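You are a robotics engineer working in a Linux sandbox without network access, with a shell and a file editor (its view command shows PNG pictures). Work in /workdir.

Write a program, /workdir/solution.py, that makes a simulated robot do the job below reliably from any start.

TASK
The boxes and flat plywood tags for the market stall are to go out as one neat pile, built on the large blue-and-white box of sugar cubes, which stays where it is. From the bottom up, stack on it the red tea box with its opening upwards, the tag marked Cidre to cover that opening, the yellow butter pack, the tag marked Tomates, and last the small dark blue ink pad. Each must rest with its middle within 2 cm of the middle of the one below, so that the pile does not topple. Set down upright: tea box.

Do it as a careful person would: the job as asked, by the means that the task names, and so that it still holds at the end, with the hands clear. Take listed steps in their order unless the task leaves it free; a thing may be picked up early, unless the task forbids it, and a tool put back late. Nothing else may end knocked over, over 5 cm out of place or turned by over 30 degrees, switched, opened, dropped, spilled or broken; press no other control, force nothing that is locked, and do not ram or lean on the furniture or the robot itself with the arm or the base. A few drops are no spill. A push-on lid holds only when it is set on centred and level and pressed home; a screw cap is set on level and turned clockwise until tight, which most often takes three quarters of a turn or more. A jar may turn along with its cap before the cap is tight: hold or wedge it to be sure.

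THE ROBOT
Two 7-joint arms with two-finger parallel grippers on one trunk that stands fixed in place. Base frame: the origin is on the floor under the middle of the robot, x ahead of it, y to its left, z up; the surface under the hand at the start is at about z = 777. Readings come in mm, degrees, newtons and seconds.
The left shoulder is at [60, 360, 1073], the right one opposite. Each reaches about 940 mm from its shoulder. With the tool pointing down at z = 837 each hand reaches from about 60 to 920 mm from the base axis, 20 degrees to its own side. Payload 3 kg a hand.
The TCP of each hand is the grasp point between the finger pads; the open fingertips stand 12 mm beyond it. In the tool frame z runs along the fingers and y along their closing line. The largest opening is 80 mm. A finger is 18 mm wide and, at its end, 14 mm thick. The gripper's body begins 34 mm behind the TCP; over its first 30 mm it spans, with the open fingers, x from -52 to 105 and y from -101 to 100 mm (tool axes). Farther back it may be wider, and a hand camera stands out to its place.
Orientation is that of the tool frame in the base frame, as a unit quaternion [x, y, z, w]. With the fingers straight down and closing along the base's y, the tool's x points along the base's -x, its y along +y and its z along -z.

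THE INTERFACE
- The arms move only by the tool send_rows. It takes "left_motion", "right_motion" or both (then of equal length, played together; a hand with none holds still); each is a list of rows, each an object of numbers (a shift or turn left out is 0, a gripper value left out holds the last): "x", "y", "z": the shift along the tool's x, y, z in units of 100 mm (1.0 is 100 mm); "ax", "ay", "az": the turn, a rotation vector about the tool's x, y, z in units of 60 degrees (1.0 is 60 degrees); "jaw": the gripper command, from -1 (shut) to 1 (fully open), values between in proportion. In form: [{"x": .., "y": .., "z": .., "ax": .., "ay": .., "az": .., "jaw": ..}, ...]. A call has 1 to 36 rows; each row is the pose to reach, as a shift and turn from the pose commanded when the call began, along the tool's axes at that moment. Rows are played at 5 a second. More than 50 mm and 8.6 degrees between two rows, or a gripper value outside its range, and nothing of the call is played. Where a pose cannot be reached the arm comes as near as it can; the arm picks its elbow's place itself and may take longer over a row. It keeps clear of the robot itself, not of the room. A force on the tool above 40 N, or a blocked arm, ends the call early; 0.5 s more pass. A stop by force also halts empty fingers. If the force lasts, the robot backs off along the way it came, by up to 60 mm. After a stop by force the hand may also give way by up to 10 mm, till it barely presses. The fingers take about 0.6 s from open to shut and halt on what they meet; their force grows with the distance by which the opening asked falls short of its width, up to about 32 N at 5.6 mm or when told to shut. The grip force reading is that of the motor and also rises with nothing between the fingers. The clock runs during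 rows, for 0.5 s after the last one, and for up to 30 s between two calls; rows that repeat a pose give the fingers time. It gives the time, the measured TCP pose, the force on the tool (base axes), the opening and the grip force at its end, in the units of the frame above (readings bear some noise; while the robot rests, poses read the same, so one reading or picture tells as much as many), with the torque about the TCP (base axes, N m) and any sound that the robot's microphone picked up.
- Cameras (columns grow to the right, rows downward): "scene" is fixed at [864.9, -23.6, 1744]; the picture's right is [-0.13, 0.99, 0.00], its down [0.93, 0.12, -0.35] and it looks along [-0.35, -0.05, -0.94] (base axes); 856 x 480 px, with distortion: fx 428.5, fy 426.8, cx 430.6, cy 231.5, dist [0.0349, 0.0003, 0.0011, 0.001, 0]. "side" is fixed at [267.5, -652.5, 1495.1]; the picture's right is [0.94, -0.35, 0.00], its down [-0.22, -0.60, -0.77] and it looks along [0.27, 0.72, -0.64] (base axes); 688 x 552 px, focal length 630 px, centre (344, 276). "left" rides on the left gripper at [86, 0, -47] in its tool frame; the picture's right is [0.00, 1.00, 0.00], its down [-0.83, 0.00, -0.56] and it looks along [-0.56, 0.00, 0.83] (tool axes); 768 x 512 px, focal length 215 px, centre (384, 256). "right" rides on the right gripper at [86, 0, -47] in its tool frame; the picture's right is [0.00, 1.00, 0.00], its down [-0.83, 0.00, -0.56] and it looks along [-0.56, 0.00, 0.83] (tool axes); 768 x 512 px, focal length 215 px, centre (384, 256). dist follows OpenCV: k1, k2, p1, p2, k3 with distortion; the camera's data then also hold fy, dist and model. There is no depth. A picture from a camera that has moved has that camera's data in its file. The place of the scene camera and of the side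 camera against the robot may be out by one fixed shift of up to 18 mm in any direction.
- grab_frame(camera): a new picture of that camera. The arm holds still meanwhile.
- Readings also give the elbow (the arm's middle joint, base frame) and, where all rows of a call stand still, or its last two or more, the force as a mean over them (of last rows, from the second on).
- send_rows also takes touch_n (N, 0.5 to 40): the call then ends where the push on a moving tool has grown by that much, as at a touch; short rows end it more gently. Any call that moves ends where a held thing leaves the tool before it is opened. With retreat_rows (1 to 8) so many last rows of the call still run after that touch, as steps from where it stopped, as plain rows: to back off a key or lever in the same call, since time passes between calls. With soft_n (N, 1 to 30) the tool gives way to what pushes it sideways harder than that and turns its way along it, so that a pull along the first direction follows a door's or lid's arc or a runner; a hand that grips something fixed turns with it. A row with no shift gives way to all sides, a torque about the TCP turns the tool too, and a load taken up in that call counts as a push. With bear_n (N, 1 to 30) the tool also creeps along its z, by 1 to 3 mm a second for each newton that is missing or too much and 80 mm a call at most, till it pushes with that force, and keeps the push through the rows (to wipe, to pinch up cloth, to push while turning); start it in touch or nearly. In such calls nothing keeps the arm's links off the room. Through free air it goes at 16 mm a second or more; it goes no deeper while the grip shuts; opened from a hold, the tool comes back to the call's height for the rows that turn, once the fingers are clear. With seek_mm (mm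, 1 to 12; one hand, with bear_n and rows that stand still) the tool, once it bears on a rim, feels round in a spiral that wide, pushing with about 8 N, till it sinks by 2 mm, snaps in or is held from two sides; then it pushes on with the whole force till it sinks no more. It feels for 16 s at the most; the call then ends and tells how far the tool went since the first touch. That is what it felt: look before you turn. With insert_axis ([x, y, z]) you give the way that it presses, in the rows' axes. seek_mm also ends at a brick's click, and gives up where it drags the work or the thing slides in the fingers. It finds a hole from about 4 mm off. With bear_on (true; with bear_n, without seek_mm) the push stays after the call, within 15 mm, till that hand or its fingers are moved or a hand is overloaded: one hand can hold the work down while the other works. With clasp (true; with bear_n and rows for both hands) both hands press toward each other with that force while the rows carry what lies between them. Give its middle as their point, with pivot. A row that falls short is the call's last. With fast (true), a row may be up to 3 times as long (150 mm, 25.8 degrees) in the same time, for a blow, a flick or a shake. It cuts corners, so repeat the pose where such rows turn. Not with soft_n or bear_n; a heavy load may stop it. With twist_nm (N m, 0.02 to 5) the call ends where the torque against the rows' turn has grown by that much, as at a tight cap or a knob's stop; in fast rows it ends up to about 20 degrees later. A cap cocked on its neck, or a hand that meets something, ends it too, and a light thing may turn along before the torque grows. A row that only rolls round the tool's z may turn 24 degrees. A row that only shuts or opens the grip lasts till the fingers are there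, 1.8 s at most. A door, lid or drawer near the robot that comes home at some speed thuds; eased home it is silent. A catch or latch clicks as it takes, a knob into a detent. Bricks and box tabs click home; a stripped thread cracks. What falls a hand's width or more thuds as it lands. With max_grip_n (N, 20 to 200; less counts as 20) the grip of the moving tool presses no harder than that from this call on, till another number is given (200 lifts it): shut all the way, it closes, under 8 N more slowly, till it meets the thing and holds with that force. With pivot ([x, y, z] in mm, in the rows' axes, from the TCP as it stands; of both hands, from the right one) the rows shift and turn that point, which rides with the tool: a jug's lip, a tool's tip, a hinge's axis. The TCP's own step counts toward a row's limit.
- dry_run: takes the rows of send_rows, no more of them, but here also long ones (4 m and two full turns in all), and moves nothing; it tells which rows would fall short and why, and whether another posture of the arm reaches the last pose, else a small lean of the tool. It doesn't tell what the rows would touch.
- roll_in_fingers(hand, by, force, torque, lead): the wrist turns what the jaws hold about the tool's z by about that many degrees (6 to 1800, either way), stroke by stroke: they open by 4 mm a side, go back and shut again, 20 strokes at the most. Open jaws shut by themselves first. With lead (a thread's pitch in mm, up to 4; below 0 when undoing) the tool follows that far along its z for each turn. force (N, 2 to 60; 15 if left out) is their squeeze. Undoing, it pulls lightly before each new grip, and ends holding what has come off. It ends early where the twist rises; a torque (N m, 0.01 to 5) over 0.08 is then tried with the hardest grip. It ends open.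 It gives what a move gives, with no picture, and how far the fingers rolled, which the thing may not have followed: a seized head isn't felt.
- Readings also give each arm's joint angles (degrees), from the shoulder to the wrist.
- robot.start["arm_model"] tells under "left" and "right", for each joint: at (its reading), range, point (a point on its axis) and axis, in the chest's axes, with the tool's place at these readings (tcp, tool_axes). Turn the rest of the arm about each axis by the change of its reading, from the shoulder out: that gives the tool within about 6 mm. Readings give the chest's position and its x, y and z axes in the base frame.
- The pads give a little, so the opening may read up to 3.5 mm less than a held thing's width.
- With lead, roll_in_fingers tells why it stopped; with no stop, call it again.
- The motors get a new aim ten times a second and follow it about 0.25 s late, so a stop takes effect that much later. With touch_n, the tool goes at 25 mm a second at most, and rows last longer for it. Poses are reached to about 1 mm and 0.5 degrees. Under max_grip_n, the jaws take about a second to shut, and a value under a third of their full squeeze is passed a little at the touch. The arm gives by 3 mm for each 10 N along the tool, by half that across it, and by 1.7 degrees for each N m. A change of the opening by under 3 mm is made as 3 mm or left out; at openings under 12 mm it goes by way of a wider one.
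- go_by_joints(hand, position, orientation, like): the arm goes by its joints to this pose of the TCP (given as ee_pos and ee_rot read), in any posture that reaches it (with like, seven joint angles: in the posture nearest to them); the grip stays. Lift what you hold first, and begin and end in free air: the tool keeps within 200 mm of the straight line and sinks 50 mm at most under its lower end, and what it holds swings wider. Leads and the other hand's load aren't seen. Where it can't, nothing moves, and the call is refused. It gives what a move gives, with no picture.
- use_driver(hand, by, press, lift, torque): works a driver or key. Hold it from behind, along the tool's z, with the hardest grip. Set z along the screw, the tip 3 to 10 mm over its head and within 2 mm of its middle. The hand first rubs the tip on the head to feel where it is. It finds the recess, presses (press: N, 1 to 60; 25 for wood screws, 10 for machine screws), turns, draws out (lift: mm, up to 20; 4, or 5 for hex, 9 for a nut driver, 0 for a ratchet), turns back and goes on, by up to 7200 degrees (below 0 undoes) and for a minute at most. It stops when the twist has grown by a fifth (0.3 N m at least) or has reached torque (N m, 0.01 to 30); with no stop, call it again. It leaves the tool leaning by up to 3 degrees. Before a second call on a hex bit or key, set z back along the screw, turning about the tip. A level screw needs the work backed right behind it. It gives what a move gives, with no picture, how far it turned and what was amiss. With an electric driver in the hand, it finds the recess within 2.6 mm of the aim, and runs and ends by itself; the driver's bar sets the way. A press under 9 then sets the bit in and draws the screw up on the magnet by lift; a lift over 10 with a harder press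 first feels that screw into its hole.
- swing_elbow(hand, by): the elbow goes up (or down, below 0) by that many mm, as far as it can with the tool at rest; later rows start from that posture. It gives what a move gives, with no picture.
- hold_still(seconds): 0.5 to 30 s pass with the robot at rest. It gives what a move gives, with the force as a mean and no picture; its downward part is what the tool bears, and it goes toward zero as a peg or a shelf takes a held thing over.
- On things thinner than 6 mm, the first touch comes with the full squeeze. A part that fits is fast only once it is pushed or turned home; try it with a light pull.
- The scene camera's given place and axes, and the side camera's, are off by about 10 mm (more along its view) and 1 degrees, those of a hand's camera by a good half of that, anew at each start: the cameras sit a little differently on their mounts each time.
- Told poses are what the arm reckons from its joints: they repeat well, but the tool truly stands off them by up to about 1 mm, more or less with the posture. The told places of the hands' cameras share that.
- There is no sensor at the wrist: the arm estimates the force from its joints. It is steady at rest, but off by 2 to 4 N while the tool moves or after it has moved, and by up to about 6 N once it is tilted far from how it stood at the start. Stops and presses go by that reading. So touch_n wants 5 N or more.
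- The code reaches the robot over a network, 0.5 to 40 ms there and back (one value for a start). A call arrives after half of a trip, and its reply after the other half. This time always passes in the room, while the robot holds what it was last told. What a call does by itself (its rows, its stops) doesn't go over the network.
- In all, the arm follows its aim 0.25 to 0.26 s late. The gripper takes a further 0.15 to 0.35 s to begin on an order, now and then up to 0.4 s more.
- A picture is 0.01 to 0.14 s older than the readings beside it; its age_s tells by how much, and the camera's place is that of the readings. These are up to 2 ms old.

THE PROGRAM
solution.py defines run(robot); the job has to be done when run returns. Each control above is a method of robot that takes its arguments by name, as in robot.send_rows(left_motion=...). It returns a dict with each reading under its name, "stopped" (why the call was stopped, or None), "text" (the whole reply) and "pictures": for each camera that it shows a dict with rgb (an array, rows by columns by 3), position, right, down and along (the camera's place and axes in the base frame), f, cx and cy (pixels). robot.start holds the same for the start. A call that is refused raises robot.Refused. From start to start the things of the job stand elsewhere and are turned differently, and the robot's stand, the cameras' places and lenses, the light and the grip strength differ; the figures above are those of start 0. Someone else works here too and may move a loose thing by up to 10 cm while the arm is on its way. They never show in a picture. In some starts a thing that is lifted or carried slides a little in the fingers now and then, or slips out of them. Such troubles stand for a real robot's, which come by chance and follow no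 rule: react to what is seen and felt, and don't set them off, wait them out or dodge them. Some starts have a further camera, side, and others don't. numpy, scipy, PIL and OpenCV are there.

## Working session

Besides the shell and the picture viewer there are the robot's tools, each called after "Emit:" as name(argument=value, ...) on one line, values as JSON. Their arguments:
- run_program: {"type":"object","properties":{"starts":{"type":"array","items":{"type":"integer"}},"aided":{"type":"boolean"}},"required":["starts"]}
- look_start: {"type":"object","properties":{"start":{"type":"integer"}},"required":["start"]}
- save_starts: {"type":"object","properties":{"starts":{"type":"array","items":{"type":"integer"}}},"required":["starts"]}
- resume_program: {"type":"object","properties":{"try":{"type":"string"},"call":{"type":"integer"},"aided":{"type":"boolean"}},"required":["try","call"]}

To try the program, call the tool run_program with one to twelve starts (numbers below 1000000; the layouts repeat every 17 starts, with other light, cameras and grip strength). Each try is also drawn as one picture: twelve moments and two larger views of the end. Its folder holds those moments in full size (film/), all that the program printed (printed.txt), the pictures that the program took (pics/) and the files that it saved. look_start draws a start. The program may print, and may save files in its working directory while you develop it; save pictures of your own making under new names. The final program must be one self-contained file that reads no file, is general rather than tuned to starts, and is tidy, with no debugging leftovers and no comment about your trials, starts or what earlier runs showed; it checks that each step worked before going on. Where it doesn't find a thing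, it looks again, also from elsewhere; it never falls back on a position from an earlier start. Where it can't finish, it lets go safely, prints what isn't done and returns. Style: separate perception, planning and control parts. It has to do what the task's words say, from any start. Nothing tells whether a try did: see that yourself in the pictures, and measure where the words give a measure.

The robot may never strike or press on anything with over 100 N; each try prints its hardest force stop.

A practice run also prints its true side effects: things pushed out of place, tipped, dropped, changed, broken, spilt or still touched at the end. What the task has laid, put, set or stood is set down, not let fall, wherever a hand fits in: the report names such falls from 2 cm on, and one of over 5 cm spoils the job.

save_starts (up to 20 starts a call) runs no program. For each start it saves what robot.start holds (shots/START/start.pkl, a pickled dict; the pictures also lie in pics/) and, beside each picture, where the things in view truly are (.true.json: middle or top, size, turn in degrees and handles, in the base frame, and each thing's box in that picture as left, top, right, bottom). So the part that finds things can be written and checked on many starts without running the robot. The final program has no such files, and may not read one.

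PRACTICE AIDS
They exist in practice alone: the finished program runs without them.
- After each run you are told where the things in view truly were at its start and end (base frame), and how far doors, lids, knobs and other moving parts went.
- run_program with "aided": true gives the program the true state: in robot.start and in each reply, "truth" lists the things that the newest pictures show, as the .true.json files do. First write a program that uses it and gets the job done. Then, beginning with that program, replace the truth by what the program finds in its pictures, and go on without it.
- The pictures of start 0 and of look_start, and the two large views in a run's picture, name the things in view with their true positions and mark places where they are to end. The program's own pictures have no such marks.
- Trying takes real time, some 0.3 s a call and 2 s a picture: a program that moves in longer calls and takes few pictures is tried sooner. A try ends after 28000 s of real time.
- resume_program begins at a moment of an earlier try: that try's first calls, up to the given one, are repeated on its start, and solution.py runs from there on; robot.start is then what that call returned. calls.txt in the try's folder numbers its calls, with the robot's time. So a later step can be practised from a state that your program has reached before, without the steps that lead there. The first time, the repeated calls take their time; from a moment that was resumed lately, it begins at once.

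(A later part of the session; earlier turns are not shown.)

```bash
cd /workdir && grep -h 'TRACK' runs/01[345]_start*/printed.txt | python3 -c "
import sys,re,collections
import numpy as np
D=collections.defaultdict(list)
for l in sys.stdin:
    m=re.match(r'\s+TRACK #\d+ (.*?) (\d+|held) sup .*merit (\S+) .*',l)
    if m and m[2] not in('1','held') and 'BIGERR' not in l: D[m[1]].append(float(m[3]))
for k,v in D.items(): print(k,len(v),np.sort(v)[:25])
"; grep 'FIND' runs/01[2345]_start*/printed.txt | awk '{for(i=1;i<=NF;i++) if($i=="merit") m=$(i+1); if (m<1.22) print}' | cut -c6-230
```

```text
sugar box 65 [0.58 0.66 0.71 0.77 0.94 0.95 1.02 1.07 1.11 1.12 1.13 1.14 1.15 1.16
 1.17 1.19 1.19 1.2  1.21 1.23 1.24 1.24 1.24 1.26 1.26]
butter pack 90 [0.59 1.34 1.35 1.36 1.39 1.39 1.39 1.39 1.39 1.4  1.4  1.4  1.41 1.41
 1.41 1.41 1.41 1.41 1.41 1.41 1.42 1.42 1.42 1.42 1.42]
ink pad 93 [1.45 1.47 1.48 1.48 1.48 1.49 1.49 1.49 1.49 1.5  1.5  1.51 1.52 1.52
 1.53 1.53 1.53 1.54 1.54 1.54 1.54 1.54 1.54 1.54 1.54]
tag Cidre 124 [1.11 1.14 1.14 1.25 1.32 1.33 1.33 1.34 1.35 1.36 1.36 1.37 1.37 1.37
 1.38 1.38 1.39 1.39 1.4  1.4  1.4  1.4  1.4  1.41 1.42]
tea box 67 [0.67 1.06 1.06 1.09 1.13 1.15 1.17 1.18 1.18 1.19 1.19 1.19 1.23 1.24
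 1.24 1.24 1.25 1.25 1.27 1.27 1.28 1.28 1.28 1.28 1.29]
tag Tomates 12 [0.68 1.18 1.25 1.28 1.3  1.41 1.47 1.49 1.49 1.53 1.63 1.65]
012_start24/printed.txt:  FIND #32 sugar box 10 views sup 0.78 ov 0.61 merit 1.20 at [714. -79. 795.] yaw 146 tilt 0 err [-0.1  0.2 -1.3] -0.0 ttilt 0 [167. 109.  53.] 1.8s
012_start51/printed.txt:  FIND #32 sugar box 10 views sup 0.77 ov 0.59 merit 1.18 at [705. -86. 803.] yaw 130 tilt 0 err [ 2.3  1.6 -1.4] -0.5 ttilt 0 [165. 109.  53.] 2.1s
012_start51/printed.txt:  FIND #176 tag Tomates 5 views sup 0.42 ov 0.53 merit 0.79 at [797. 191. 810.] yaw 62 tilt 33 err [-292.8   64.2  -25.3] -3.2 ttilt 73 BIGERR [97. 70.  3.] 1.6s
012_start52/printed.txt:  FIND #32 sugar box 10 views sup 0.69 ov 0.54 merit 1.06 at [333. 493. 797.] yaw 82 tilt 0 err [-0.1 -1.5 -0.8] 0.4 ttilt 0 [167. 107.  53.] 1.7s
012_start53/printed.txt:  FIND #32 sugar box 10 views sup 0.78 ov 0.62 merit 1.21 at [ 677. -147.  795.] yaw 125 tilt 0 err [ 1.1  1.2 -0.7] 0.5 ttilt 0 [167. 109.  52.] 1.8s
012_start53/printed.txt:  FIND #32 tea box 10 views sup 0.78 ov 0.58 merit 1.18 at [731.   4. 808.] yaw 137 tilt 0 err [-0.8  0.4  0. ] 1.0 ttilt 0 [139.  66.  77.] 2.0s
012_start54/printed.txt:  FIND #32 sugar box 10 views sup 0.79 ov 0.59 merit 1.20 at [ 499. -184.  796.] yaw 68 tilt 0 err [ 0.1  0.2 -1.6] 0.1 ttilt 0 [166. 109.  53.] 1.4s
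012_start55/printed.txt:  FIND #32 tea box 10 views sup 0.17 ov 0.22 merit 0.32 at [402. 821. 825.] yaw 110 tilt 0 err [-244.1 -184.    -0.1] -75.3 ttilt 0 BIGERR [140.  66.  77.] 2.7s
012_start56/printed.txt:  FIND #32 sugar box 10 views sup 0.76 ov 0.60 merit 1.18 at [703. -43. 811.] yaw 165 tilt 0 err [ 0.3  0.3 -0.4] 0.3 ttilt 0 [168. 109.  53.] 1.7s
013_start60/printed.txt:  FIND #32 sugar box 10 views sup 0.75 ov 0.59 merit 1.16 at [659. 318. 812.] yaw 44 tilt 0 err [ 0.6 -0.7 -0.8] -0.3 ttilt 0 [167. 108.  53.] 1.7s
013_start60/printed.txt:  FIND #161 sugar box 5 views sup 0.42 ov 0.23 merit 0.58 at [659. 319. 812.] yaw 44 tilt 0 err [ 1.3  0.3 -0.8] -0.2 ttilt 0 [167. 108.  53.] 1.0s
013_start60/printed.txt:  FIND #161 tea box 5 views sup 0.39 ov 0.33 merit 0.62 at [672. 306. 824.] yaw 43 tilt 0 err [  0.2 -18.3 -54.5] -1.2 ttilt 0 BIGERR [138.  65.  78.] 0.8s
013_start60/printed.txt:  FIND #161 butter pack 5 views sup 0.20 ov 0.21 merit 0.35 at [695. 278. 805.] yaw 133 tilt 0 err [  -0.5  -56.6 -136.2] -90.0 ttilt 0 BIGERR [98. 60. 38.] 4.1s
013_start60/printed.txt:  FIND #161 tag Tomates 5 views sup 0.39 ov 0.62 merit 0.82 at [510. 651. 805.] yaw 2 tilt 33 err [ 124.5  341.3 -114.6] -42.1 ttilt 0 BIGERR [97. 69.  3.] 1.7s
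013_start60/printed.txt:  FIND #161 tag Tomates 5 views sup 0.40 ov 0.63 merit 0.84 at [512. 651. 805.] yaw -0 tilt 33 err [ 125.9  339.9 -114.3] -44.3 ttilt 0 BIGERR [97. 69.  3.] 1.6s
013_start60/printed.txt:  FIND #177 sugar box 10 views sup 0.43 ov 0.26 merit 0.61 at [658. 319. 812.] yaw 44 tilt 0 err [ 1.1  0.8 -0.8] -0.1 ttilt 0 [167. 108.  53.] 2.1s
013_start60/printed.txt:  FIND #177 tea box 10 views sup 0.16 ov 0.31 merit 0.38 at [957. -92. 824.] yaw 80 tilt 0 err [ -71.1 -502.8  -54.5] 36.1 ttilt 0 BIGERR [138.  65.  78.] 1.4s
013_start60/printed.txt:  FIND #177 butter pack 10 views sup 0.06 ov 0.18 merit 0.19 at [691. 349. 835.] yaw 28 tilt 0 err [  44.4   -2.2 -106.3] -14.6 ttilt 0 BIGERR [60. 38. 98.] 5.9s
013_start60/printed.txt:  FIND #177 tag Tomates 10 views sup 0.48 ov 0.58 merit 0.88 at [393. 528. 787.] yaw 86 tilt 0 err [ -44.9  333.4 -132.3] 41.6 ttilt 0 BIGERR [97. 69.  3.] 2.5s
013_start60/printed.txt:  FIND #177 tag Tomates 10 views sup 0.38 ov 0.53 merit 0.76 at [451. 530. 787.] yaw 68 tilt 0 err [  -1.1  294.7 -132.3] 23.6 ttilt 0 BIGERR [97. 69.  3.] 2.6s
013_start60/printed.txt:  FIND #193 sugar box 5 views sup 0.21 ov 0.35 merit 0.45 at [635. 342. 812.] yaw 46 tilt 0 err [ 0.2 32.7 -0.8] 2.0 ttilt 0 BIGERR [167. 108.  53.] 0.8s
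013_start60/printed.txt:  FIND #193 tea box 5 views sup 0.24 ov 0.56 merit 0.63 at [672. 299. 854.] yaw 178 tilt 14 err [ -4.4 -23.4 -24.7] -45.7 ttilt 0 BIGERR [138.  65.  78.] 1.1s
013_start60/printed.txt:  FIND #193 butter pack 5 views sup 0.26 ov 0.38 merit 0.52 at [810. 211. 805.] yaw 44 tilt 0 err [  37.2 -184.1 -136.2] 0.6 ttilt 0 BIGERR [98. 60. 38.] 3.7s
013_start60/printed.txt:  FIND #193 tag Tomates 5 views sup 0.44 ov 0.56 merit 0.83 at [392. 525. 787.] yaw 86 tilt 0 err [ -47.6  331.7 -132.3] 42.0 ttilt 0 BIGERR [97. 69.  3.] 1.3s
013_start60/printed.txt:  FIND #193 tag Tomates 5 views sup 0.44 ov 0.56 merit 0.83 at [393. 525. 787.] yaw 86 tilt 0 err [ -47.3  331.6 -132.3] 42.0 ttilt 0 BIGERR [97. 69.  3.] 1.3s
013_start60/printed.txt:  FIND #209 sugar box 10 views sup 0.51 ov 0.34 merit 0.75 at [659. 319. 812.] yaw 44 tilt 0 err [ 1.   0.  -0.8] 0.0 ttilt 0 [167. 108.  53.] 1.7s
013_start60/printed.txt:  FIND #209 tea box 10 views sup 0.21 ov 0.32 merit 0.43 at [709. 281. 824.] yaw 46 tilt 0 err [  9.  -62.1 -54.5] 1.7 ttilt 0 BIGERR [138.  65.  78.] 2.5s
013_start60/printed.txt:  FIND #209 butter pack 10 views sup 0.13 ov 0.23 merit 0.29 at [900. 292. 815.] yaw 113 tilt 0 err [ 159.2 -186.1 -125.5] 70.1 ttilt 0 BIGERR [98. 38. 60.] 7.7s
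013_start60/printed.txt:  FIND #209 tag Tomates 10 views sup 0.40 ov 0.54 merit 0.78 at [392. 525. 787.] yaw 86 tilt 0 err [ -47.4  331.8 -132.3] 42.2 ttilt 0 BIGERR [97. 69.  3.] 2.8s
013_start60/printed.txt:  FIND #209 tag Tomates 10 views sup 0.40 ov 0.54 merit 0.78 at [393. 525. 787.] yaw 86 tilt 0 err [ -47.2  331.7 -132.3] 42.0 ttilt 0 BIGERR [97. 69.  3.] 2.8s
013_start60/printed.txt:  FIND #225 sugar box 5 views sup 0.20 ov 0.49 merit 0.54 at [606. 375. 841.] yaw 41 tilt 37 err [ 2.9 77.1 27.8] -2.9 ttilt 0 BIGERR [167. 108.  53.] 0.7s
013_start60/printed.txt:  FIND #225 tea box 5 views sup 0.46 ov 0.54 merit 0.84 at [750. 240. 824.] yaw 42 tilt 0 err [  11.  -120.1  -54.5] -2.3 ttilt 0 BIGERR [138.  65.  78.] 0.7s
013_start60/printed.txt:  FIND #225 butter pack 5 views sup 0.54 ov 0.84 merit 1.13 at [875. -35. 835.] yaw 41 tilt 0 err [ -82.9 -408.2 -106.3] -1.7 ttilt 0 BIGERR [60. 38. 98.] 2.0s
013_start60/printed.txt:  FIND #225 tag Tomates 5 views sup 0.51 ov 0.51 merit 0.87 at [1016.  133.  808.] yaw 135 tilt 18 err [ 128.9 -383.7 -111.2] -88.8 ttilt 0 BIGERR [97. 69.  3.] 1.3s
013_start60/printed.txt:  FIND #225 tag Tomates 5 views sup 0.49 ov 0.54 merit 0.87 at [970. 170. 824.] yaw 142 tilt 17 err [ 121.7 -325.1  -95.9] -82.0 ttilt 0 BIGERR [97. 69.  3.] 1.3s
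013_start60/printed.txt:  FIND #241 sugar box 10 views sup 0.47 ov 0.37 merit 0.73 at [658. 317. 812.] yaw 43 tilt 0 err [-0.8 -0.4 -0.8] -0.9 ttilt 0 [167. 108.  53.] 1.6s
013_start60/printed.txt:  FIND #241 tea box 10 views sup 0.19 ov 0.39 merit 0.46 at [727. 259. 824.] yaw 28 tilt 0 err [  7.3 -89.9 -54.5] -15.7 ttilt 0 BIGERR [138.  65.  78.] 2.4s
013_start60/printed.txt:  FIND #257 sugar box 5 views sup 0.35 ov 0.48 merit 0.68 at [153.  71. 812.] yaw -1 tilt 0 err [-534.8  173.5   -0.8] -44.8 ttilt 0 BIGERR [167. 108.  53.] 0.8s
013_start60/printed.txt:  FIND #257 tea box 5 views sup 0.22 ov 0.31 merit 0.44 at [661. 383. 824.] yaw 30 tilt 0 err [ 45.6  44.4 -54.5] -13.7 ttilt 0 BIGERR [138.  65.  78.] 1.3s
013_start60/printed.txt:  FIND #273 sugar box 10 views sup 0.34 ov 0.26 merit 0.52 at [658. 319. 814.] yaw 44 tilt 1 err [0.9 0.3 0.5] 0.1 ttilt 0 [167. 108.  53.] 1.5s
013_start60/printed.txt:  FIND #273 tea box 10 views sup 0.19 ov 0.23 merit 0.34 at [672. 325. 824.] yaw 119 tilt 0 err [ 13.7  -4.6 -54.5] 75.4 ttilt 0 BIGERR [138.  65.  78.] 3.2s
013_start60/printed.txt:  FIND #288 sugar box 5 views sup 0.49 ov 0.34 merit 0.73 at [658. 319. 812.] yaw 44 tilt 0 err [ 1.   0.7 -0.8] -0.5 ttilt 0 [167. 108.  53.] 0.5s
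013_start60/printed.txt:  FIND #288 tea box 5 views sup 0.37 ov 0.54 merit 0.75 at [896. -89. 824.] yaw 26 tilt 0 err [-112.8 -458.4  -54.5] -18.4 ttilt 0 BIGERR [138.  65.  78.] 1.5s
013_start60/printed.txt:  FIND #304 sugar box 10 views sup 0.51 ov 0.29 merit 0.71 at [657. 319. 812.] yaw 44 tilt 0 err [ 0.6  1.5 -0.8] 0.0 ttilt 0 [167. 108.  53.] 1.8s
013_start60/printed.txt:  FIND #304 tea box 10 views sup 0.19 ov 0.26 merit 0.38 at [728. 325. 824.] yaw 44 tilt 0 err [ 53.6 -44.1 -54.5] 0.2 ttilt 0 BIGERR [138.  65.  78.] 2.2s
013_start60/printed.txt:  FIND #319 sugar box 5 views sup 0.47 ov 0.29 merit 0.67 at [657. 319. 812.] yaw 44 tilt 0 err [-0.4  1.6 -0.8] 0.1 ttilt 0 [167. 108.  53.] 1.3s
013_start60/printed.txt:  FIND #319 tea box 5 views sup 0.19 ov 0.30 merit 0.40 at [472. 569. 838.] yaw 153 tilt 44 err [ 38.5 309.8 -41.3] -71.2 ttilt 0 BIGERR [138.  65.  78.] 1.5s
013_start60/printed.txt:  FIND #335 sugar box 10 views sup 0.51 ov 0.34 merit 0.74 at [658. 319. 812.] yaw 44 tilt 0 err [ 1.1  0.6 -0.8] -0.0 ttilt 0 [167. 108.  53.] 1.8s
013_start60/printed.txt:  FIND #335 tea box 10 views sup 0.21 ov 0.33 merit 0.44 at [725. 307. 824.] yaw 60 tilt 0 err [ 39.7 -54.5 -54.5] 15.6 ttilt 0 BIGERR [138.  65.  78.] 1.8s
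013_start60/printed.txt:  FIND #350 sugar box 5 views sup 0.43 ov 0.24 merit 0.60 at [658. 319. 812.] yaw 44 tilt 0 err [ 1.2  0.8 -0.8] 0.1 ttilt 0 [167. 108.  53.] 1.2s
013_start60/printed.txt:  FIND #350 tea box 5 views sup 0.39 ov 0.34 merit 0.63 at [671. 306. 824.] yaw 43 tilt 0 err [ -0.2 -17.5 -54.5] -0.7 ttilt 0 BIGERR [138.  65.  78.] 1.1s
013_start60/printed.txt:  FIND #366 sugar box 10 views sup 0.43 ov 0.25 merit 0.61 at [658. 319. 812.] yaw 44 tilt 0 err [ 1.1  0.7 -0.8] -0.1 ttilt 0 [167. 108.  53.] 1.9s
013_start60/printed.txt:  FIND #366 tea box 10 views sup 0.14 ov 0.23 merit 0.30 at [474. 561. 843.] yaw 150 tilt 42 err [ 34.9 302.9 -36. ] -73.7 ttilt 0 BIGERR [138.  65.  78.] 1.9s
013_start60/printed.txt:  FIND #381 sugar box 5 views sup 0.44 ov 0.29 merit 0.64 at [657. 319. 812.] yaw 44 tilt 0 err [-0.   1.  -0.8] 0.1 ttilt 0 [167. 108.  53.] 1.2s
013_start60/printed.txt:  FIND #381 tea box 5 views sup 0.21 ov 0.30 merit 0.42 at [655. 378. 824.] yaw 27 tilt 0 err [ 38.   45.4 -54.5] -16.7 ttilt 0 BIGERR [138.  65.  78.] 1.1s
013_start60/printed.txt:  FIND #397 sugar box 10 views sup 0.42 ov 0.26 merit 0.60 at [658. 319. 812.] yaw 44 tilt 0 err [ 1.2  0.7 -0.8] -0.1 ttilt 0 [167. 108.  53.] 2.2s
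013_start60/printed.txt:  FIND #397 tea box 10 views sup 0.13 ov 0.30 merit 0.33 at [909. -86. 824.] yaw 49 tilt 0 err [-101.3 -465.2  -54.5] 4.9 ttilt 0 BIGERR [138.  65.  78.] 2.1s
013_start60/printed.txt:  FIND #412 sugar box 5 views sup 0.62 ov 0.43 merit 0.92 at [660. 315. 812.] yaw 44 tilt 0 err [-0.4 -3.9 -0.8] 0.1 ttilt 0 [167. 108.  53.] 0.7s
013_start60/printed.txt:  FIND #412 tea box 5 views sup 0.54 ov 0.69 merit 1.03 at [654. 321. 883.] yaw 43 tilt 13 err [-1.7  4.8  3.6] -1.1 ttilt 0 [138.  65.  78.] 0.8s
013_start60/printed.txt:  FIND #465 tag Tomates 5 views sup 0.49 ov 0.57 merit 0.89 at [393. 525. 787.] yaw 86 tilt 0 err [-39.4 332.9 -76.3] 42.1 ttilt 147 BIGERR [97. 69.  3.] 1.4s
013_start64/printed.txt:  FIND #32 sugar box 10 views sup 0.77 ov 0.62 merit 1.20 at [664. 524. 799.] yaw -7 tilt 0 err [ 1.1 -2.5 -1.5] -0.2 ttilt 0 [167. 108.  52.] 1.3s
013_start65/printed.txt:  FIND #32 sugar box 10 views sup 0.76 ov 0.58 merit 1.16 at [ 694. -169.  812.] yaw 150 tilt 0 err [-0.3 -0.4 -0.1] -0.3 ttilt 0 [167. 109.  54.] 1.5s
013_start69/printed.txt:  FIND #32 sugar box 10 views sup 0.58 ov 0.45 merit 0.89 at [334. 492. 798.] yaw 82 tilt 0 err [0.9 0.  0.5] 0.5 ttilt 0 [166. 108.  53.] 1.3s
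013_start72/printed.txt:  FIND #32 tea box 10 views sup 0.19 ov 0.18 merit 0.31 at [402. 821. 824.] yaw 110 tilt 0 err [-244.3 -184.6   -0.7] -75.3 ttilt 0 BIGERR [140.  66.  77.] 2.0s
014_start69/printed.txt:  FIND #32 sugar box 10 views sup 0.58 ov 0.45 merit 0.89 at [334. 492. 798.] yaw 83 tilt 0 err [ 0.7 -0.1 -0.4] 0.6 ttilt 0 [167. 107.  53.] 1.8s
014_start69/printed.txt:  FIND #64 sugar box 10 views sup 0.55 ov 0.39 merit 0.83 at [333. 493. 797.] yaw 82 tilt 0 err [ 0.3 -1.1 -0.6] 0.5 ttilt 0 [167. 109.  53.] 1.6s
014_start69/printed.txt:  FIND #96 sugar box 10 views sup 0.54 ov 0.31 merit 0.76 at [525. 901. 810.] yaw -178 tilt 11 err [-430.7  132.    12.1] -79.6 ttilt 0 BIGERR [170. 112.  54.] 1.5s
014_start69/printed.txt:  FIND #128 sugar box 10 views sup 0.61 ov 0.46 merit 0.93 at [332. 493. 797.] yaw 83 tilt 0 err [ 0.3 -2.1 -0.9] 1.1 ttilt 0 [168. 105.  52.] 1.7s
014_start75/printed.txt:  FIND #32 sugar box 10 views sup 0.75 ov 0.58 merit 1.16 at [715. -78. 795.] yaw 146 tilt 0 err [-0.1  1.3 -0.6] 0.4 ttilt 0 [167. 110.  52.] 1.9s
014_start77/printed.txt:  FIND #32 sugar box 10 views sup 0.73 ov 0.57 merit 1.13 at [658. 317. 813.] yaw 44 tilt 0 err [-0.4 -0.8 -0.3] -0.3 ttilt 0 [167. 108.  52.] 1.5s
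014_start81/printed.txt:  FIND #162 tea box 5 views sup 0.64 ov 0.60 merit 1.06 at [616. 361. 812.] yaw 1 tilt 0 err [-1.5  0.8 -0.6] 0.9 ttilt 0 [138.  66.  77.] 1.0s
014_start82/printed.txt:  FIND #32 sugar box 10 views sup 0.69 ov 0.57 merit 1.09 at [ 694. -168.  812.] yaw 150 tilt 0 err [ 0.2 -0.9  0. ] -0.5 ttilt 0 [167. 109.  53.] 1.7s
014_start85/printed.txt:  FIND #32 sugar box 10 views sup 0.78 ov 0.62 merit 1.21 at [705. -86. 803.] yaw 130 tilt 0 err [ 2.2  1.7 -0.6] -0.3 ttilt 0 [166. 109.  53.] 1.8s
015_start86/printed.txt:  FIND #32 sugar box 10 views sup 0.74 ov 0.56 merit 1.13 at [330. 493. 795.] yaw 82 tilt 0 err [ 0.2 -3.9 -3.3] -0.3 ttilt 0 [169. 108.  51.] 1.8s
015_start89/printed.txt:  FIND #32 tea box 10 views sup 0.20 ov 0.18 merit 0.33 at [397. 819. 825.] yaw 103 tilt 0 err [-249.  -185.7    0. ] -82.4 ttilt 0 BIGERR [140.  66.  77.] 0.8s
015_start97/printed.txt:  FIND #32 tag Cidre 10 views sup 0.59 ov 0.62 merit 1.02 at [257. 204. 789.] yaw 95 tilt 0 err [-15.3 -15.7  -0.1] 89.3 ttilt 0 BIGERR [102.  70.   3.] 2.6s
```

```bash
cd /workdir && grep 'TRACK' runs/015_start*/printed.txt | grep -v 'start97\| 1 sup\|held' | awk '{for(i=1;i<=NF;i++) if($i=="merit") m=$(i+1); if (m<1.2) print}' | cut -c6-200; echo; grep 'TRACK\|CONFIRM' runs/015_start*/printed.txt | grep -v 'start97\|held' | grep ' 1 sup\|CONFIRM' | awk '{for(i=1;i<=NF;i++) if($i=="merit") m=$(i+1); if (m<0.95) print}' | cut -c6-200; sed -n '/#1004/,$p' runs/015_start97/printed.txt | grep -v '^   #' | cut -c1-190 | head -50
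```

```text
015_start92/printed.txt:  TRACK #288 tag Tomates 5 sup 1.00 ov 0.25 merit 1.18 gap 0.6 0.1 at [716. -77. 903.] yaw 146 tilt 0 err [ 0.2 -0.3  0.2] -0.6 ttilt 0
015_start92/printed.txt:  TRACK #288 tea box 5 sup 0.72 ov 0.66 merit 1.18 gap 2.4 1.4 at [718. -75. 862.] yaw 148 tilt 0 err [-1.2  3.   0.4] 1.6 ttilt 0

015_start89/printed.txt:  TRACK #174 tea box 1 sup 0.34 ov 0.00 merit 0.34 gap 0.9 0.3 at [577. 900. 827.] yaw 6 tilt 0 err [50.6 -0.   2.3] 0.3 ttilt 0 BIGERR
015_start91/printed.txt:  CONFIRM tag Cidre sup 0.59 ov 0.49 merit 0.93 gap 1.3 0.2 at [570.  -4. 774.] yaw 138 tilt 0 err [ 1.1 -1.5  1.1] 0.1 ttilt 0
015_start91/printed.txt:  CONFIRM ink pad sup 0.52 ov 0.50 merit 0.87 gap 2.4 0.5 at [563. -84. 779.] yaw 137 tilt 0 err [-3.3 -0.1  0.8] -0.6 ttilt 0
```

```bash
cd /workdir && sed -n '/PLAN/,/NO PLAN/p' runs/015_start89/printed.txt | grep -v dry | cut -c1-200 | head -120
```

```text
PLAN #126 tea box REMOVE left cost 4.6 grip [-22.  -0.  26.] [ 5. 32.] [ 5. 32.] by [ -50. -125.    0.] 80 0.9s
   #127 t=127.7 l n=7 [606.8, 1023.0, 915.6] F=[-0.3, -0.8, -0.4] w=79.9 g=0.0  
  TRACK #128 tea box 1 sup 0.85 ov 0.85 merit 1.44 gap 0.3 0.6 at [ 628. 1025.  825.] yaw 6 tilt 0 err [-1.2 -0.5 -0.2] 0.5 ttilt 0
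   #129 t=128.4 l n=1 [606.2, 1023.7, 900.6] F=[1.0, 0.0, 0.3] w=79.9 g=0.1  
   #130 t=131.1 l n=11 [605.7, 1023.2, 850.5] F=[-0.2, 1.4, 0.1] w=79.9 g=0.0  
  CONFIRM tea box sup 0.74 ov 0.86 merit 1.34 gap 1.4 0.9 at [ 629. 1025.  825.] yaw 5 tilt 0 err [-0.1 -1.4 -0.2] -0.4 ttilt 0
   #132 t=133.1 l n=2 [605.8, 1023.2, 850.5] F=[0.0, 1.4, 0.1] w=64.8 g=9.8  
   #133 t=134.0 l n=2 [605.8, 1023.2, 850.5] F=[0.0, 1.7, -0.1] w=64.7 g=11.4  
   #134 t=134.9 l n=2 [605.8, 1023.2, 850.5] F=[0.1, 1.5, 0.0] w=64.4 g=16.3  
   #135 t=135.6 l n=3 [606.2, 1023.3, 873.7] F=[-0.5, 0.5, 0.2] w=61.0 g=0.4 stopped in row 2 (left hand): the held thing left the tool; the comman 
Setback with the tea box: stopped in row 2 (left hand): the held thing left the tool; the commanded pose is now the measured one
   #137 t=138.4 l n=2 [606.4, 1023.2, 873.8] F=[-1.3, 2.5, -1.8] w=79.2 g=0.0  
   #138 t=139.8 l n=4 [606.4, 1023.5, 938.4] F=[-0.7, -0.2, 0.5] w=79.2 g=0.0  
   #140 t=141.8 l n=7 [517.5, 915.1, 1076.3] F=[-1.1, 0.4, -2.0] w=79.2 g=0.0  
   #143 t=144.3 l n=9 [489.8, 977.7, 1016.5] F=[-0.3, -0.8, 1.1] w=79.2 g=0.0  
   #146 t=146.7 l n=9 [491.4, 882.6, 986.4] F=[-1.3, -0.1, 0.3] w=79.2 g=0.0  
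   #149 t=149.0 l n=9 [582.5, 901.1, 1016.5] F=[0.6, 0.0, -0.8] w=79.2 g=0.1  
   #152 t=151.4 l n=9 [536.9, 938.5, 976.7] F=[0.9, -0.5, -0.1] w=79.2 g=0.0  
  FIND #153 tea box 5 views sup 0.85 ov 0.76 merit 1.39 at [ 628. 1026.  825.] yaw 6 tilt 0 err [-0.8 -0.2 -0.2] 0.0 ttilt 0 [138.  66.  77.] 0.2s
  TRACK #153 tea box 5 sup 0.86 ov 0.77 merit 1.39 gap 0.0 0.0 at [ 628. 1026.  825.] yaw 6 tilt 0 err [-0.8 -0.2 -0.2] 0.0 ttilt 0
  CLUTTER #153 4234 0.3s
PLAN #154 tea box REMOVE left cost 5.1 grip [-33.  -0.  26.] [ 6. 32.] [ 6. 32.] by [ -50. -125.    0.] 80 0.7s
   #155 t=154.5 l n=6 [595.2, 1022.4, 915.0] F=[0.4, 0.4, -1.4] w=79.2 g=0.1  
  TRACK #156 tea box 1 sup 0.95 ov 0.80 merit 1.51 gap 0.8 0.7 at [ 627. 1026.  825.] yaw 7 tilt 0 err [-1.7  0.  -0.2] 0.7 ttilt 0
   #157 t=155.3 l n=1 [594.5, 1021.9, 901.4] F=[-0.7, 0.8, 0.9] w=79.2 g=0.0  
   #158 t=158.0 l n=11 [594.1, 1021.6, 850.0] F=[-0.2, 0.3, -0.6] w=79.2 g=0.0  
  CONFIRM tea box sup 0.70 ov 0.75 merit 1.22 gap 1.5 0.9 at [ 629. 1025.  825.] yaw 6 tilt 0 err [-0.4 -0.9 -0.2] -0.3 ttilt 0
   #160 t=160.2 l n=2 [593.8, 1022.1, 850.0] F=[-1.9, -0.4, -1.5] w=65.1 g=7.5  
   #161 t=161.5 l n=2 [593.8, 1022.1, 850.0] F=[-2.1, -0.2, -1.6] w=64.3 g=17.2  
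   #162 t=162.4 l n=2 [593.8, 1022.1, 850.0] F=[-2.0, -0.5, -1.6] w=64.3 g=18.2  
   #163 t=163.6 l n=3 [594.4, 1021.7, 893.6] F=[-1.8, 1.1, -1.5] w=64.3 g=17.8  
  TRACK #164 tea box held sup 0.69 ov 0.76 merit 1.23 gap 11.1 21.9 at [ 622. 1026.  859.] yaw 7 tilt 22 err [1.4 0.6 5.6] 0.7 ttilt 27
   #165 t=165.5 l n=6 [549.5, 897.4, 920.2] F=[-0.2, 1.4, -1.5] w=64.3 g=16.8  
   #166 t=166.4 l n=2 [549.8, 897.4, 920.0] F=[-0.8, 1.7, -1.8] w=64.3 g=17.6  
  TRACK #167 tea box held sup 0.25 ov 0.26 merit 0.44 gap 4.3 2.3 at [575. 901. 882.] yaw 6 tilt 24 err [8.2 1.  9.8] 1.1 ttilt 44 BIGERR
   #168 t=167.3 l n=1 [549.8, 897.4, 920.0] F=[-0.7, 1.6, -1.7] w=64.3 g=18.1  
   #169 t=168.7 l n=8 [550.1, 896.9, 910.0] F=[0.1, 0.3, -2.3] w=64.3 g=17.7 stopped in row 5 (left hand): the force on the tool changed by as much 
   #170 t=169.5 l n=1 [549.9, 897.0, 912.6] F=[0.3, 0.4, -3.3] w=64.3 g=17.2  
   #171 t=171.3 l n=36 [549.8, 897.2, 907.4] F=[0.7, -0.6, -1.9] w=64.3 g=17.4 stopped in row 7 (left hand): the force on the tool changed by as much 
  LOWER early 25.0
   #172 t=172.7 l n=2 [549.7, 897.2, 907.5] F=[1.3, -0.9, 0.0] w=79.2 g=0.0  
   #173 t=174.0 l n=4 [549.5, 897.5, 972.3] F=[-2.8, -0.4, -1.1] w=79.2 g=0.1  
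  TRACK #174 tea box 1 sup 0.34 ov 0.00 merit 0.34 gap 0.9 0.3 at [577. 900. 827.] yaw 6 tilt 0 err [50.6 -0.   2.3] 0.3 ttilt 0 BIGERR
Setback with the tea box: the tea box does not show where it should be
   #175 t=175.4 l n=4 [549.4, 897.6, 1037.7] F=[0.8, 0.5, -1.6] w=79.2 g=0.1  
   #177 t=177.3 l n=7 [528.4, 874.4, 1077.3] F=[-1.1, 0.1, -0.8] w=79.2 g=0.0  
   #180 t=179.8 l n=9 [505.6, 938.2, 1015.4] F=[-0.3, -1.2, -0.3] w=79.2 g=0.0  
   #183 t=182.2 l n=9 [517.3, 861.0, 985.3] F=[-1.8, -0.8, 0.1] w=79.2 g=0.1  
   #186 t=184.6 l n=9 [594.3, 857.4, 1016.1] F=[1.3, -1.0, -1.2] w=79.2 g=0.0  
   #189 t=186.9 l n=9 [549.6, 897.0, 976.1] F=[-1.6, 1.1, -0.4] w=79.2 g=0.0  
  TRACK #190 tea box 5 sup 0.86 ov 0.75 merit 1.38 gap 52.4 0.9 at [526. 894. 827.] yaw 7 tilt 0 err [-0.9 -0.9  2.3] 0.9 ttilt 0
  CLUTTER #190 4222 0.3s
PLAN #191 tea box STACK left cost 4.2 grip [ 0.  0. 15.] [7. 0.] [-74.   0.] by [  50. -296.   48.] 80 0.6s
   #192 t=189.9 l n=6 [525.2, 894.2, 906.6] F=[-1.2, 0.0, -0.9] w=79.2 g=0.0  
  TRACK #193 tea box 1 sup 0.94 ov 0.70 merit 1.43 gap 1.2 0.5 at [525. 895. 827.] yaw 7 tilt 0 err [-1.7 -0.1  2.3] 1.3 ttilt 0
   #194 t=190.7 l n=1 [524.9, 894.1, 891.5] F=[0.8, 0.7, -0.3] w=79.2 g=0.0  
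   #195 t=193.4 l n=11 [524.7, 894.4, 841.4] F=[0.4, 0.6, -0.8] w=79.2 g=0.1  
  CONFIRM tea box sup 0.56 ov 0.70 merit 1.05 gap 3.6 4.6 at [526. 891. 827.] yaw 3 tilt 0 err [-1.5 -3.8  2.3] -3.3 ttilt 0
   #197 t=195.4 l n=2 [524.6, 894.3, 841.3] F=[0.2, 0.5, -0.8] w=65.5 g=9.4  
   #198 t=196.7 l n=2 [524.6, 894.3, 841.3] F=[0.2, 0.7, -0.9] w=65.0 g=15.1  
   #199 t=197.8 l n=3 [525.0, 894.1, 884.2] F=[-0.4, 0.0, -0.7] w=65.0 g=15.0  
  TRACK #200 tea box held sup 0.78 ov 0.94 merit 1.44 gap 3.7 0.4 at [527. 894. 867.] yaw 7 tilt 0 err [-1.  -0.5 -1.3] 1.4 ttilt 0
   #201 t=200.8 l n=12 [576.2, 599.0, 928.0] F=[-0.8, 0.3, -3.0] w=65.0 g=14.5  
  TRACK #202 tea box held sup 0.76 ov 0.94 merit 1.42 gap 3.2 0.7 at [577. 597. 911.] yaw -74 tilt 1 err [ 0.3 -0.3 -0.4] 1.4 ttilt 0
  CONFIRM sugar box sup 0.89 ov 0.66 merit 1.35 gap 4.0 0.1 at [572. 596. 812.] yaw 106 tilt 0 err [-0.4  1.7 -1. ] 0.3 ttilt 0
   #203 t=201.6 l n=1 [574.1, 598.1, 928.5] F=[-0.6, 1.2, -2.6] w=65.0 g=14.8  
   #204 t=203.7 l n=8 [573.8, 597.8, 898.1] F=[-1.8, -1.0, -2.6] w=65.0 g=14.8  
   #205 t=205.5 l n=19 [573.9, 597.8, 893.9] F=[0.0, 0.1, -2.5] w=65.0 g=14.1 stopped in row 7 (left hand): the force on the tool changed by as much 
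  LOWER early 3.9
   #206 t=206.8 l n=2 [573.9, 597.8, 893.9] F=[0.0, 0.0, -1.5] w=79.9 g=0.1  
   #207 t=208.2 l n=4 [574.2, 598.3, 959.7] F=[-0.3, -1.4, -0.6] w=79.9 g=0.1  
  TRACK #208 tea box 1 sup 0.99 ov 0.51 merit 1.34 gap 0.8 0.2 at [574. 597. 878.] yaw -73 tilt 0 err [-1.1 -0.8 -0.8] 0.8 ttilt 0
NO PLAN
PLAN #240 tag Cidre STACK left cost 2.0 grip [ 8.  0. 12.] [ 5. -6.] [107.  -6.] by [232. 120. 130.] 80 0.1s
   #241 t=223.2 l n=5 [349.3, 478.8, 865.3] F=[-0.8, 0.5, 1.1] w=79.9 g=0.2  
  TRACK #242 tag Cidre 1 sup 1.00 ov 0.62 merit 1.43 gap 0.5 0.1 at [342. 477. 788.] yaw 5 tilt 0 err [-1.7 -1.6  0.5] -0.2 ttilt 0
   #243 t=224.0 l n=1 [349.6, 479.2, 850.2] F=[0.2, -0.6, -0.5] w=79.9 g=0.1  
   #244 t=226.3 l n=9 [349.6, 479.3, 806.1] F=[0.4, -0.3, 0.4] w=79.9 g=0.0  
   #245 t=228.9 l n=14 [350.6, 479.1, 798.9] F=[-0.2, -0.9, 0.0] w=79.9 g=0.0 stopped in row 11 (left hand): the force on the tool changed by as muc 
   #246 t=229.6 l n=1 [350.3, 479.2, 800.1] F=[-0.8, -0.5, -0.1] w=79.9 g=0.0  
  CONFIRM tag Cidre sup 0.93 ov 0.69 merit 1.41 gap 0.2 0.3 at [342. 477. 788.] yaw 4 tilt 0 err [-1.8 -1.4  0.5] -0.5 ttilt 0
   #248 t=232.4 l n=2 [350.3, 479.2, 800.0] F=[-0.2, -1.4, 0.3] w=69.0 g=20.0  
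   #249 t=233.6 l n=2 [350.2, 478.8, 828.4] F=[-0.5, -1.5, -0.8] w=69.0 g=20.0  
  TRACK #250 tag Cidre held sup 0.89 ov 0.60 merit 1.31 gap 0.5 0.9 at [342. 478. 816.] yaw 5 tilt 1 err [-1.1 -0.   0.5] 0.1 ttilt 0
   #251 t=237.0 l n=14 [570.7, 605.8, 953.9] F=[-1.0, -0.8, -1.4] w=69.0 g=20.2  
  TRACK #252 tag Cidre held sup 0.90 ov 0.63 merit 1.34 gap 0.7 1.0 at [573. 598. 941.] yaw 107 tilt 1 err [-1.1 -0.1 -0.8] 0.1 ttilt 0
  CONFIRM tea box sup 0.99 ov 0.34 merit 1.23 gap 3.4 1.6 at [577. 595. 878.] yaw -75 tilt 0 err [ 1.6  1.3 -0.8] -0.8 ttilt 0
   #253 t=237.8 l n=1 [572.2, 604.6, 954.0] F=[-1.9, -0.2, -1.0] w=69.0 g=19.8  
   #254 t=239.2 l n=4 [572.0, 603.4, 938.7] F=[-0.1, -1.3, 0.3] w=69.0 g=19.4  
   #255 t=242.1 l n=19 [571.7, 604.1, 927.9] F=[0.0, -1.3, -0.9] w=69.2 g=20.3 stopped in row 12 (left hand): the force on the tool changed by as muc 
  LOWER early -2.5
   #256 t=243.4 l n=2 [571.8, 604.2, 927.9] F=[-1.2, -1.1, -1.9] w=79.9 g=0.0  
   #257 t=244.7 l n=4 [572.0, 604.1, 992.6] F=[0.0, -1.0, -0.7] w=79.9 g=0.0  
  TRACK #258 tag Cidre 1 sup 0.82 ov 0.66 merit 1.28 gap 0.8 0.1 at [574. 596. 918.] yaw 107 tilt 0 err [-1.1 -0.1 -1.5] 0.1 ttilt 0
PLAN #259 butter pack STACK left cost 0.3 grip [ 0.  0. -2.] [6. 0.] [107.   0.] by [101. 210. 133.] 73 0.1s
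   #260 t=248.5 l n=14 [473.5, 385.2, 869.0] F=[-1.2, 0.7, -1.4] w=72.9 g=0.0  
  TRACK #261 butter pack 1 sup 0.89 ov 0.79 merit 1.45 gap 1.0 0.5 at [473. 385. 806.] yaw 5 tilt 0 err [-1.3 -1.1 -0.2] 0.1 ttilt 0
   #262 t=249.2 l n=1 [473.7, 384.6, 853.6] F=[-1.4, 0.5, 1.1] w=72.9 g=0.1  
   #263 t=252.0 l n=11 [474.0, 384.3, 804.2] F=[-0.6, 0.9, -0.6] w=72.9 g=0.1  
  CONFIRM butter pack sup 0.91 ov 0.88 merit 1.52 gap 0.6 0.0 at [473. 385. 806.] yaw 5 tilt 0 err [-0.7 -0.8 -0.2] 0.1 ttilt 0
   #265 t=253.7 l n=2 [474.0, 384.5, 804.0] F=[0.1, 1.2, -0.3] w=60.3 g=11.6  
   #266 t=254.8 l n=3 [473.7, 384.5, 846.7] F=[2.3, -0.2, -3.4] w=60.3 g=12.4  
  TRACK #267 butter pack held sup 0.89 ov 0.87 merit 1.50 gap 1.5 0.4 at [474. 384. 847.] yaw 5 tilt 0 err [ 0.8 -0.9 -1.7] 0.5 ttilt 0
   #268 t=258.4 l n=15 [574.9, 597.0, 973.7] F=[0.4, -0.4, -4.6] w=60.3 g=12.6  
  TRACK #269 butter pack held sup 0.71 ov 0.80 merit 1.27 gap 2.4 0.2 at [575. 598. 974.] yaw 107 tilt 0 err [ 0.8 -0.1 -2.2] 0.2 ttilt 0
  CONFIRM tag Cidre sup 0.91 ov 0.48 merit 1.25 gap 0.4 0.1 at [574. 596. 918.] yaw 107 tilt 0 err [-1.1  0.  -1.5] 0.2 ttilt 0
   #270 t=259.3 l n=1 [574.8, 597.0, 973.9] F=[0.1, -0.2, -4.4] w=60.3 g=12.7  
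   #271 t=261.4 l n=8 [574.7, 596.8, 945.3] F=[1.2, -1.2, -2.4] w=60.3 g=12.7  
   #272 t=263.7 l n=19 [573.8, 596.7, 938.4] F=[0.2, -1.0, -2.6] w=60.3 g=11.9 stopped in row 9 (left hand): the force on the tool changed by as much 
  LOWER early 1.2
   #273 t=264.8 l n=2 [573.9, 596.7, 938.4] F=[0.4, -0.9, -0.9] w=73.4 g=0.0  
   #274 t=266.1 l n=4 [574.4, 596.9, 1003.9] F=[-1.1, 0.4, -1.2] w=73.4 g=0.0  
  TRACK #275 butter pack 1 sup 0.87 ov 0.79 merit 1.42 gap 0.3 0.2 at [575. 596. 941.] yaw 107 tilt 0 err [-0.4 -0.6  0.2] 0.4 ttilt 0
PLAN #276 tag Tomates STACK left cost 0.3 grip [ 0.  0. 12.] [5. 0.] [-73.   0.] by [199. -54. 174.] 80 0.1s
   #277 t=269.6 l n=14 [375.9, 650.2, 863.5] F=[-0.7, 0.8, 0.0] w=79.9 g=0.1  
  TRACK #278 tag Tomates 1 sup 0.97 ov 0.70 merit 1.47 gap 1.7 0.0 at [377. 651. 788.] yaw 5 tilt 0 err [-0.2 -1.   0.5] -0.1 ttilt 0
   #279 t=270.4 l n=1 [377.9, 651.2, 849.5] F=[0.1, -0.3, -0.9] w=79.9 g=0.1  
   #280 t=272.7 l n=9 [377.8, 650.8, 804.7] F=[-0.6, 0.3, 0.1] w=79.9 g=0.1  
   #281 t=275.4 l n=14 [377.8, 650.9, 798.1] F=[1.1, -0.4, -0.8] w=79.9 g=0.1 stopped in row 11 (left hand): the force on the tool changed by as muc 
   #282 t=276.1 l n=1 [377.9, 650.4, 798.9] F=[0.0, -0.5, -0.5] w=79.9 g=0.0  
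```

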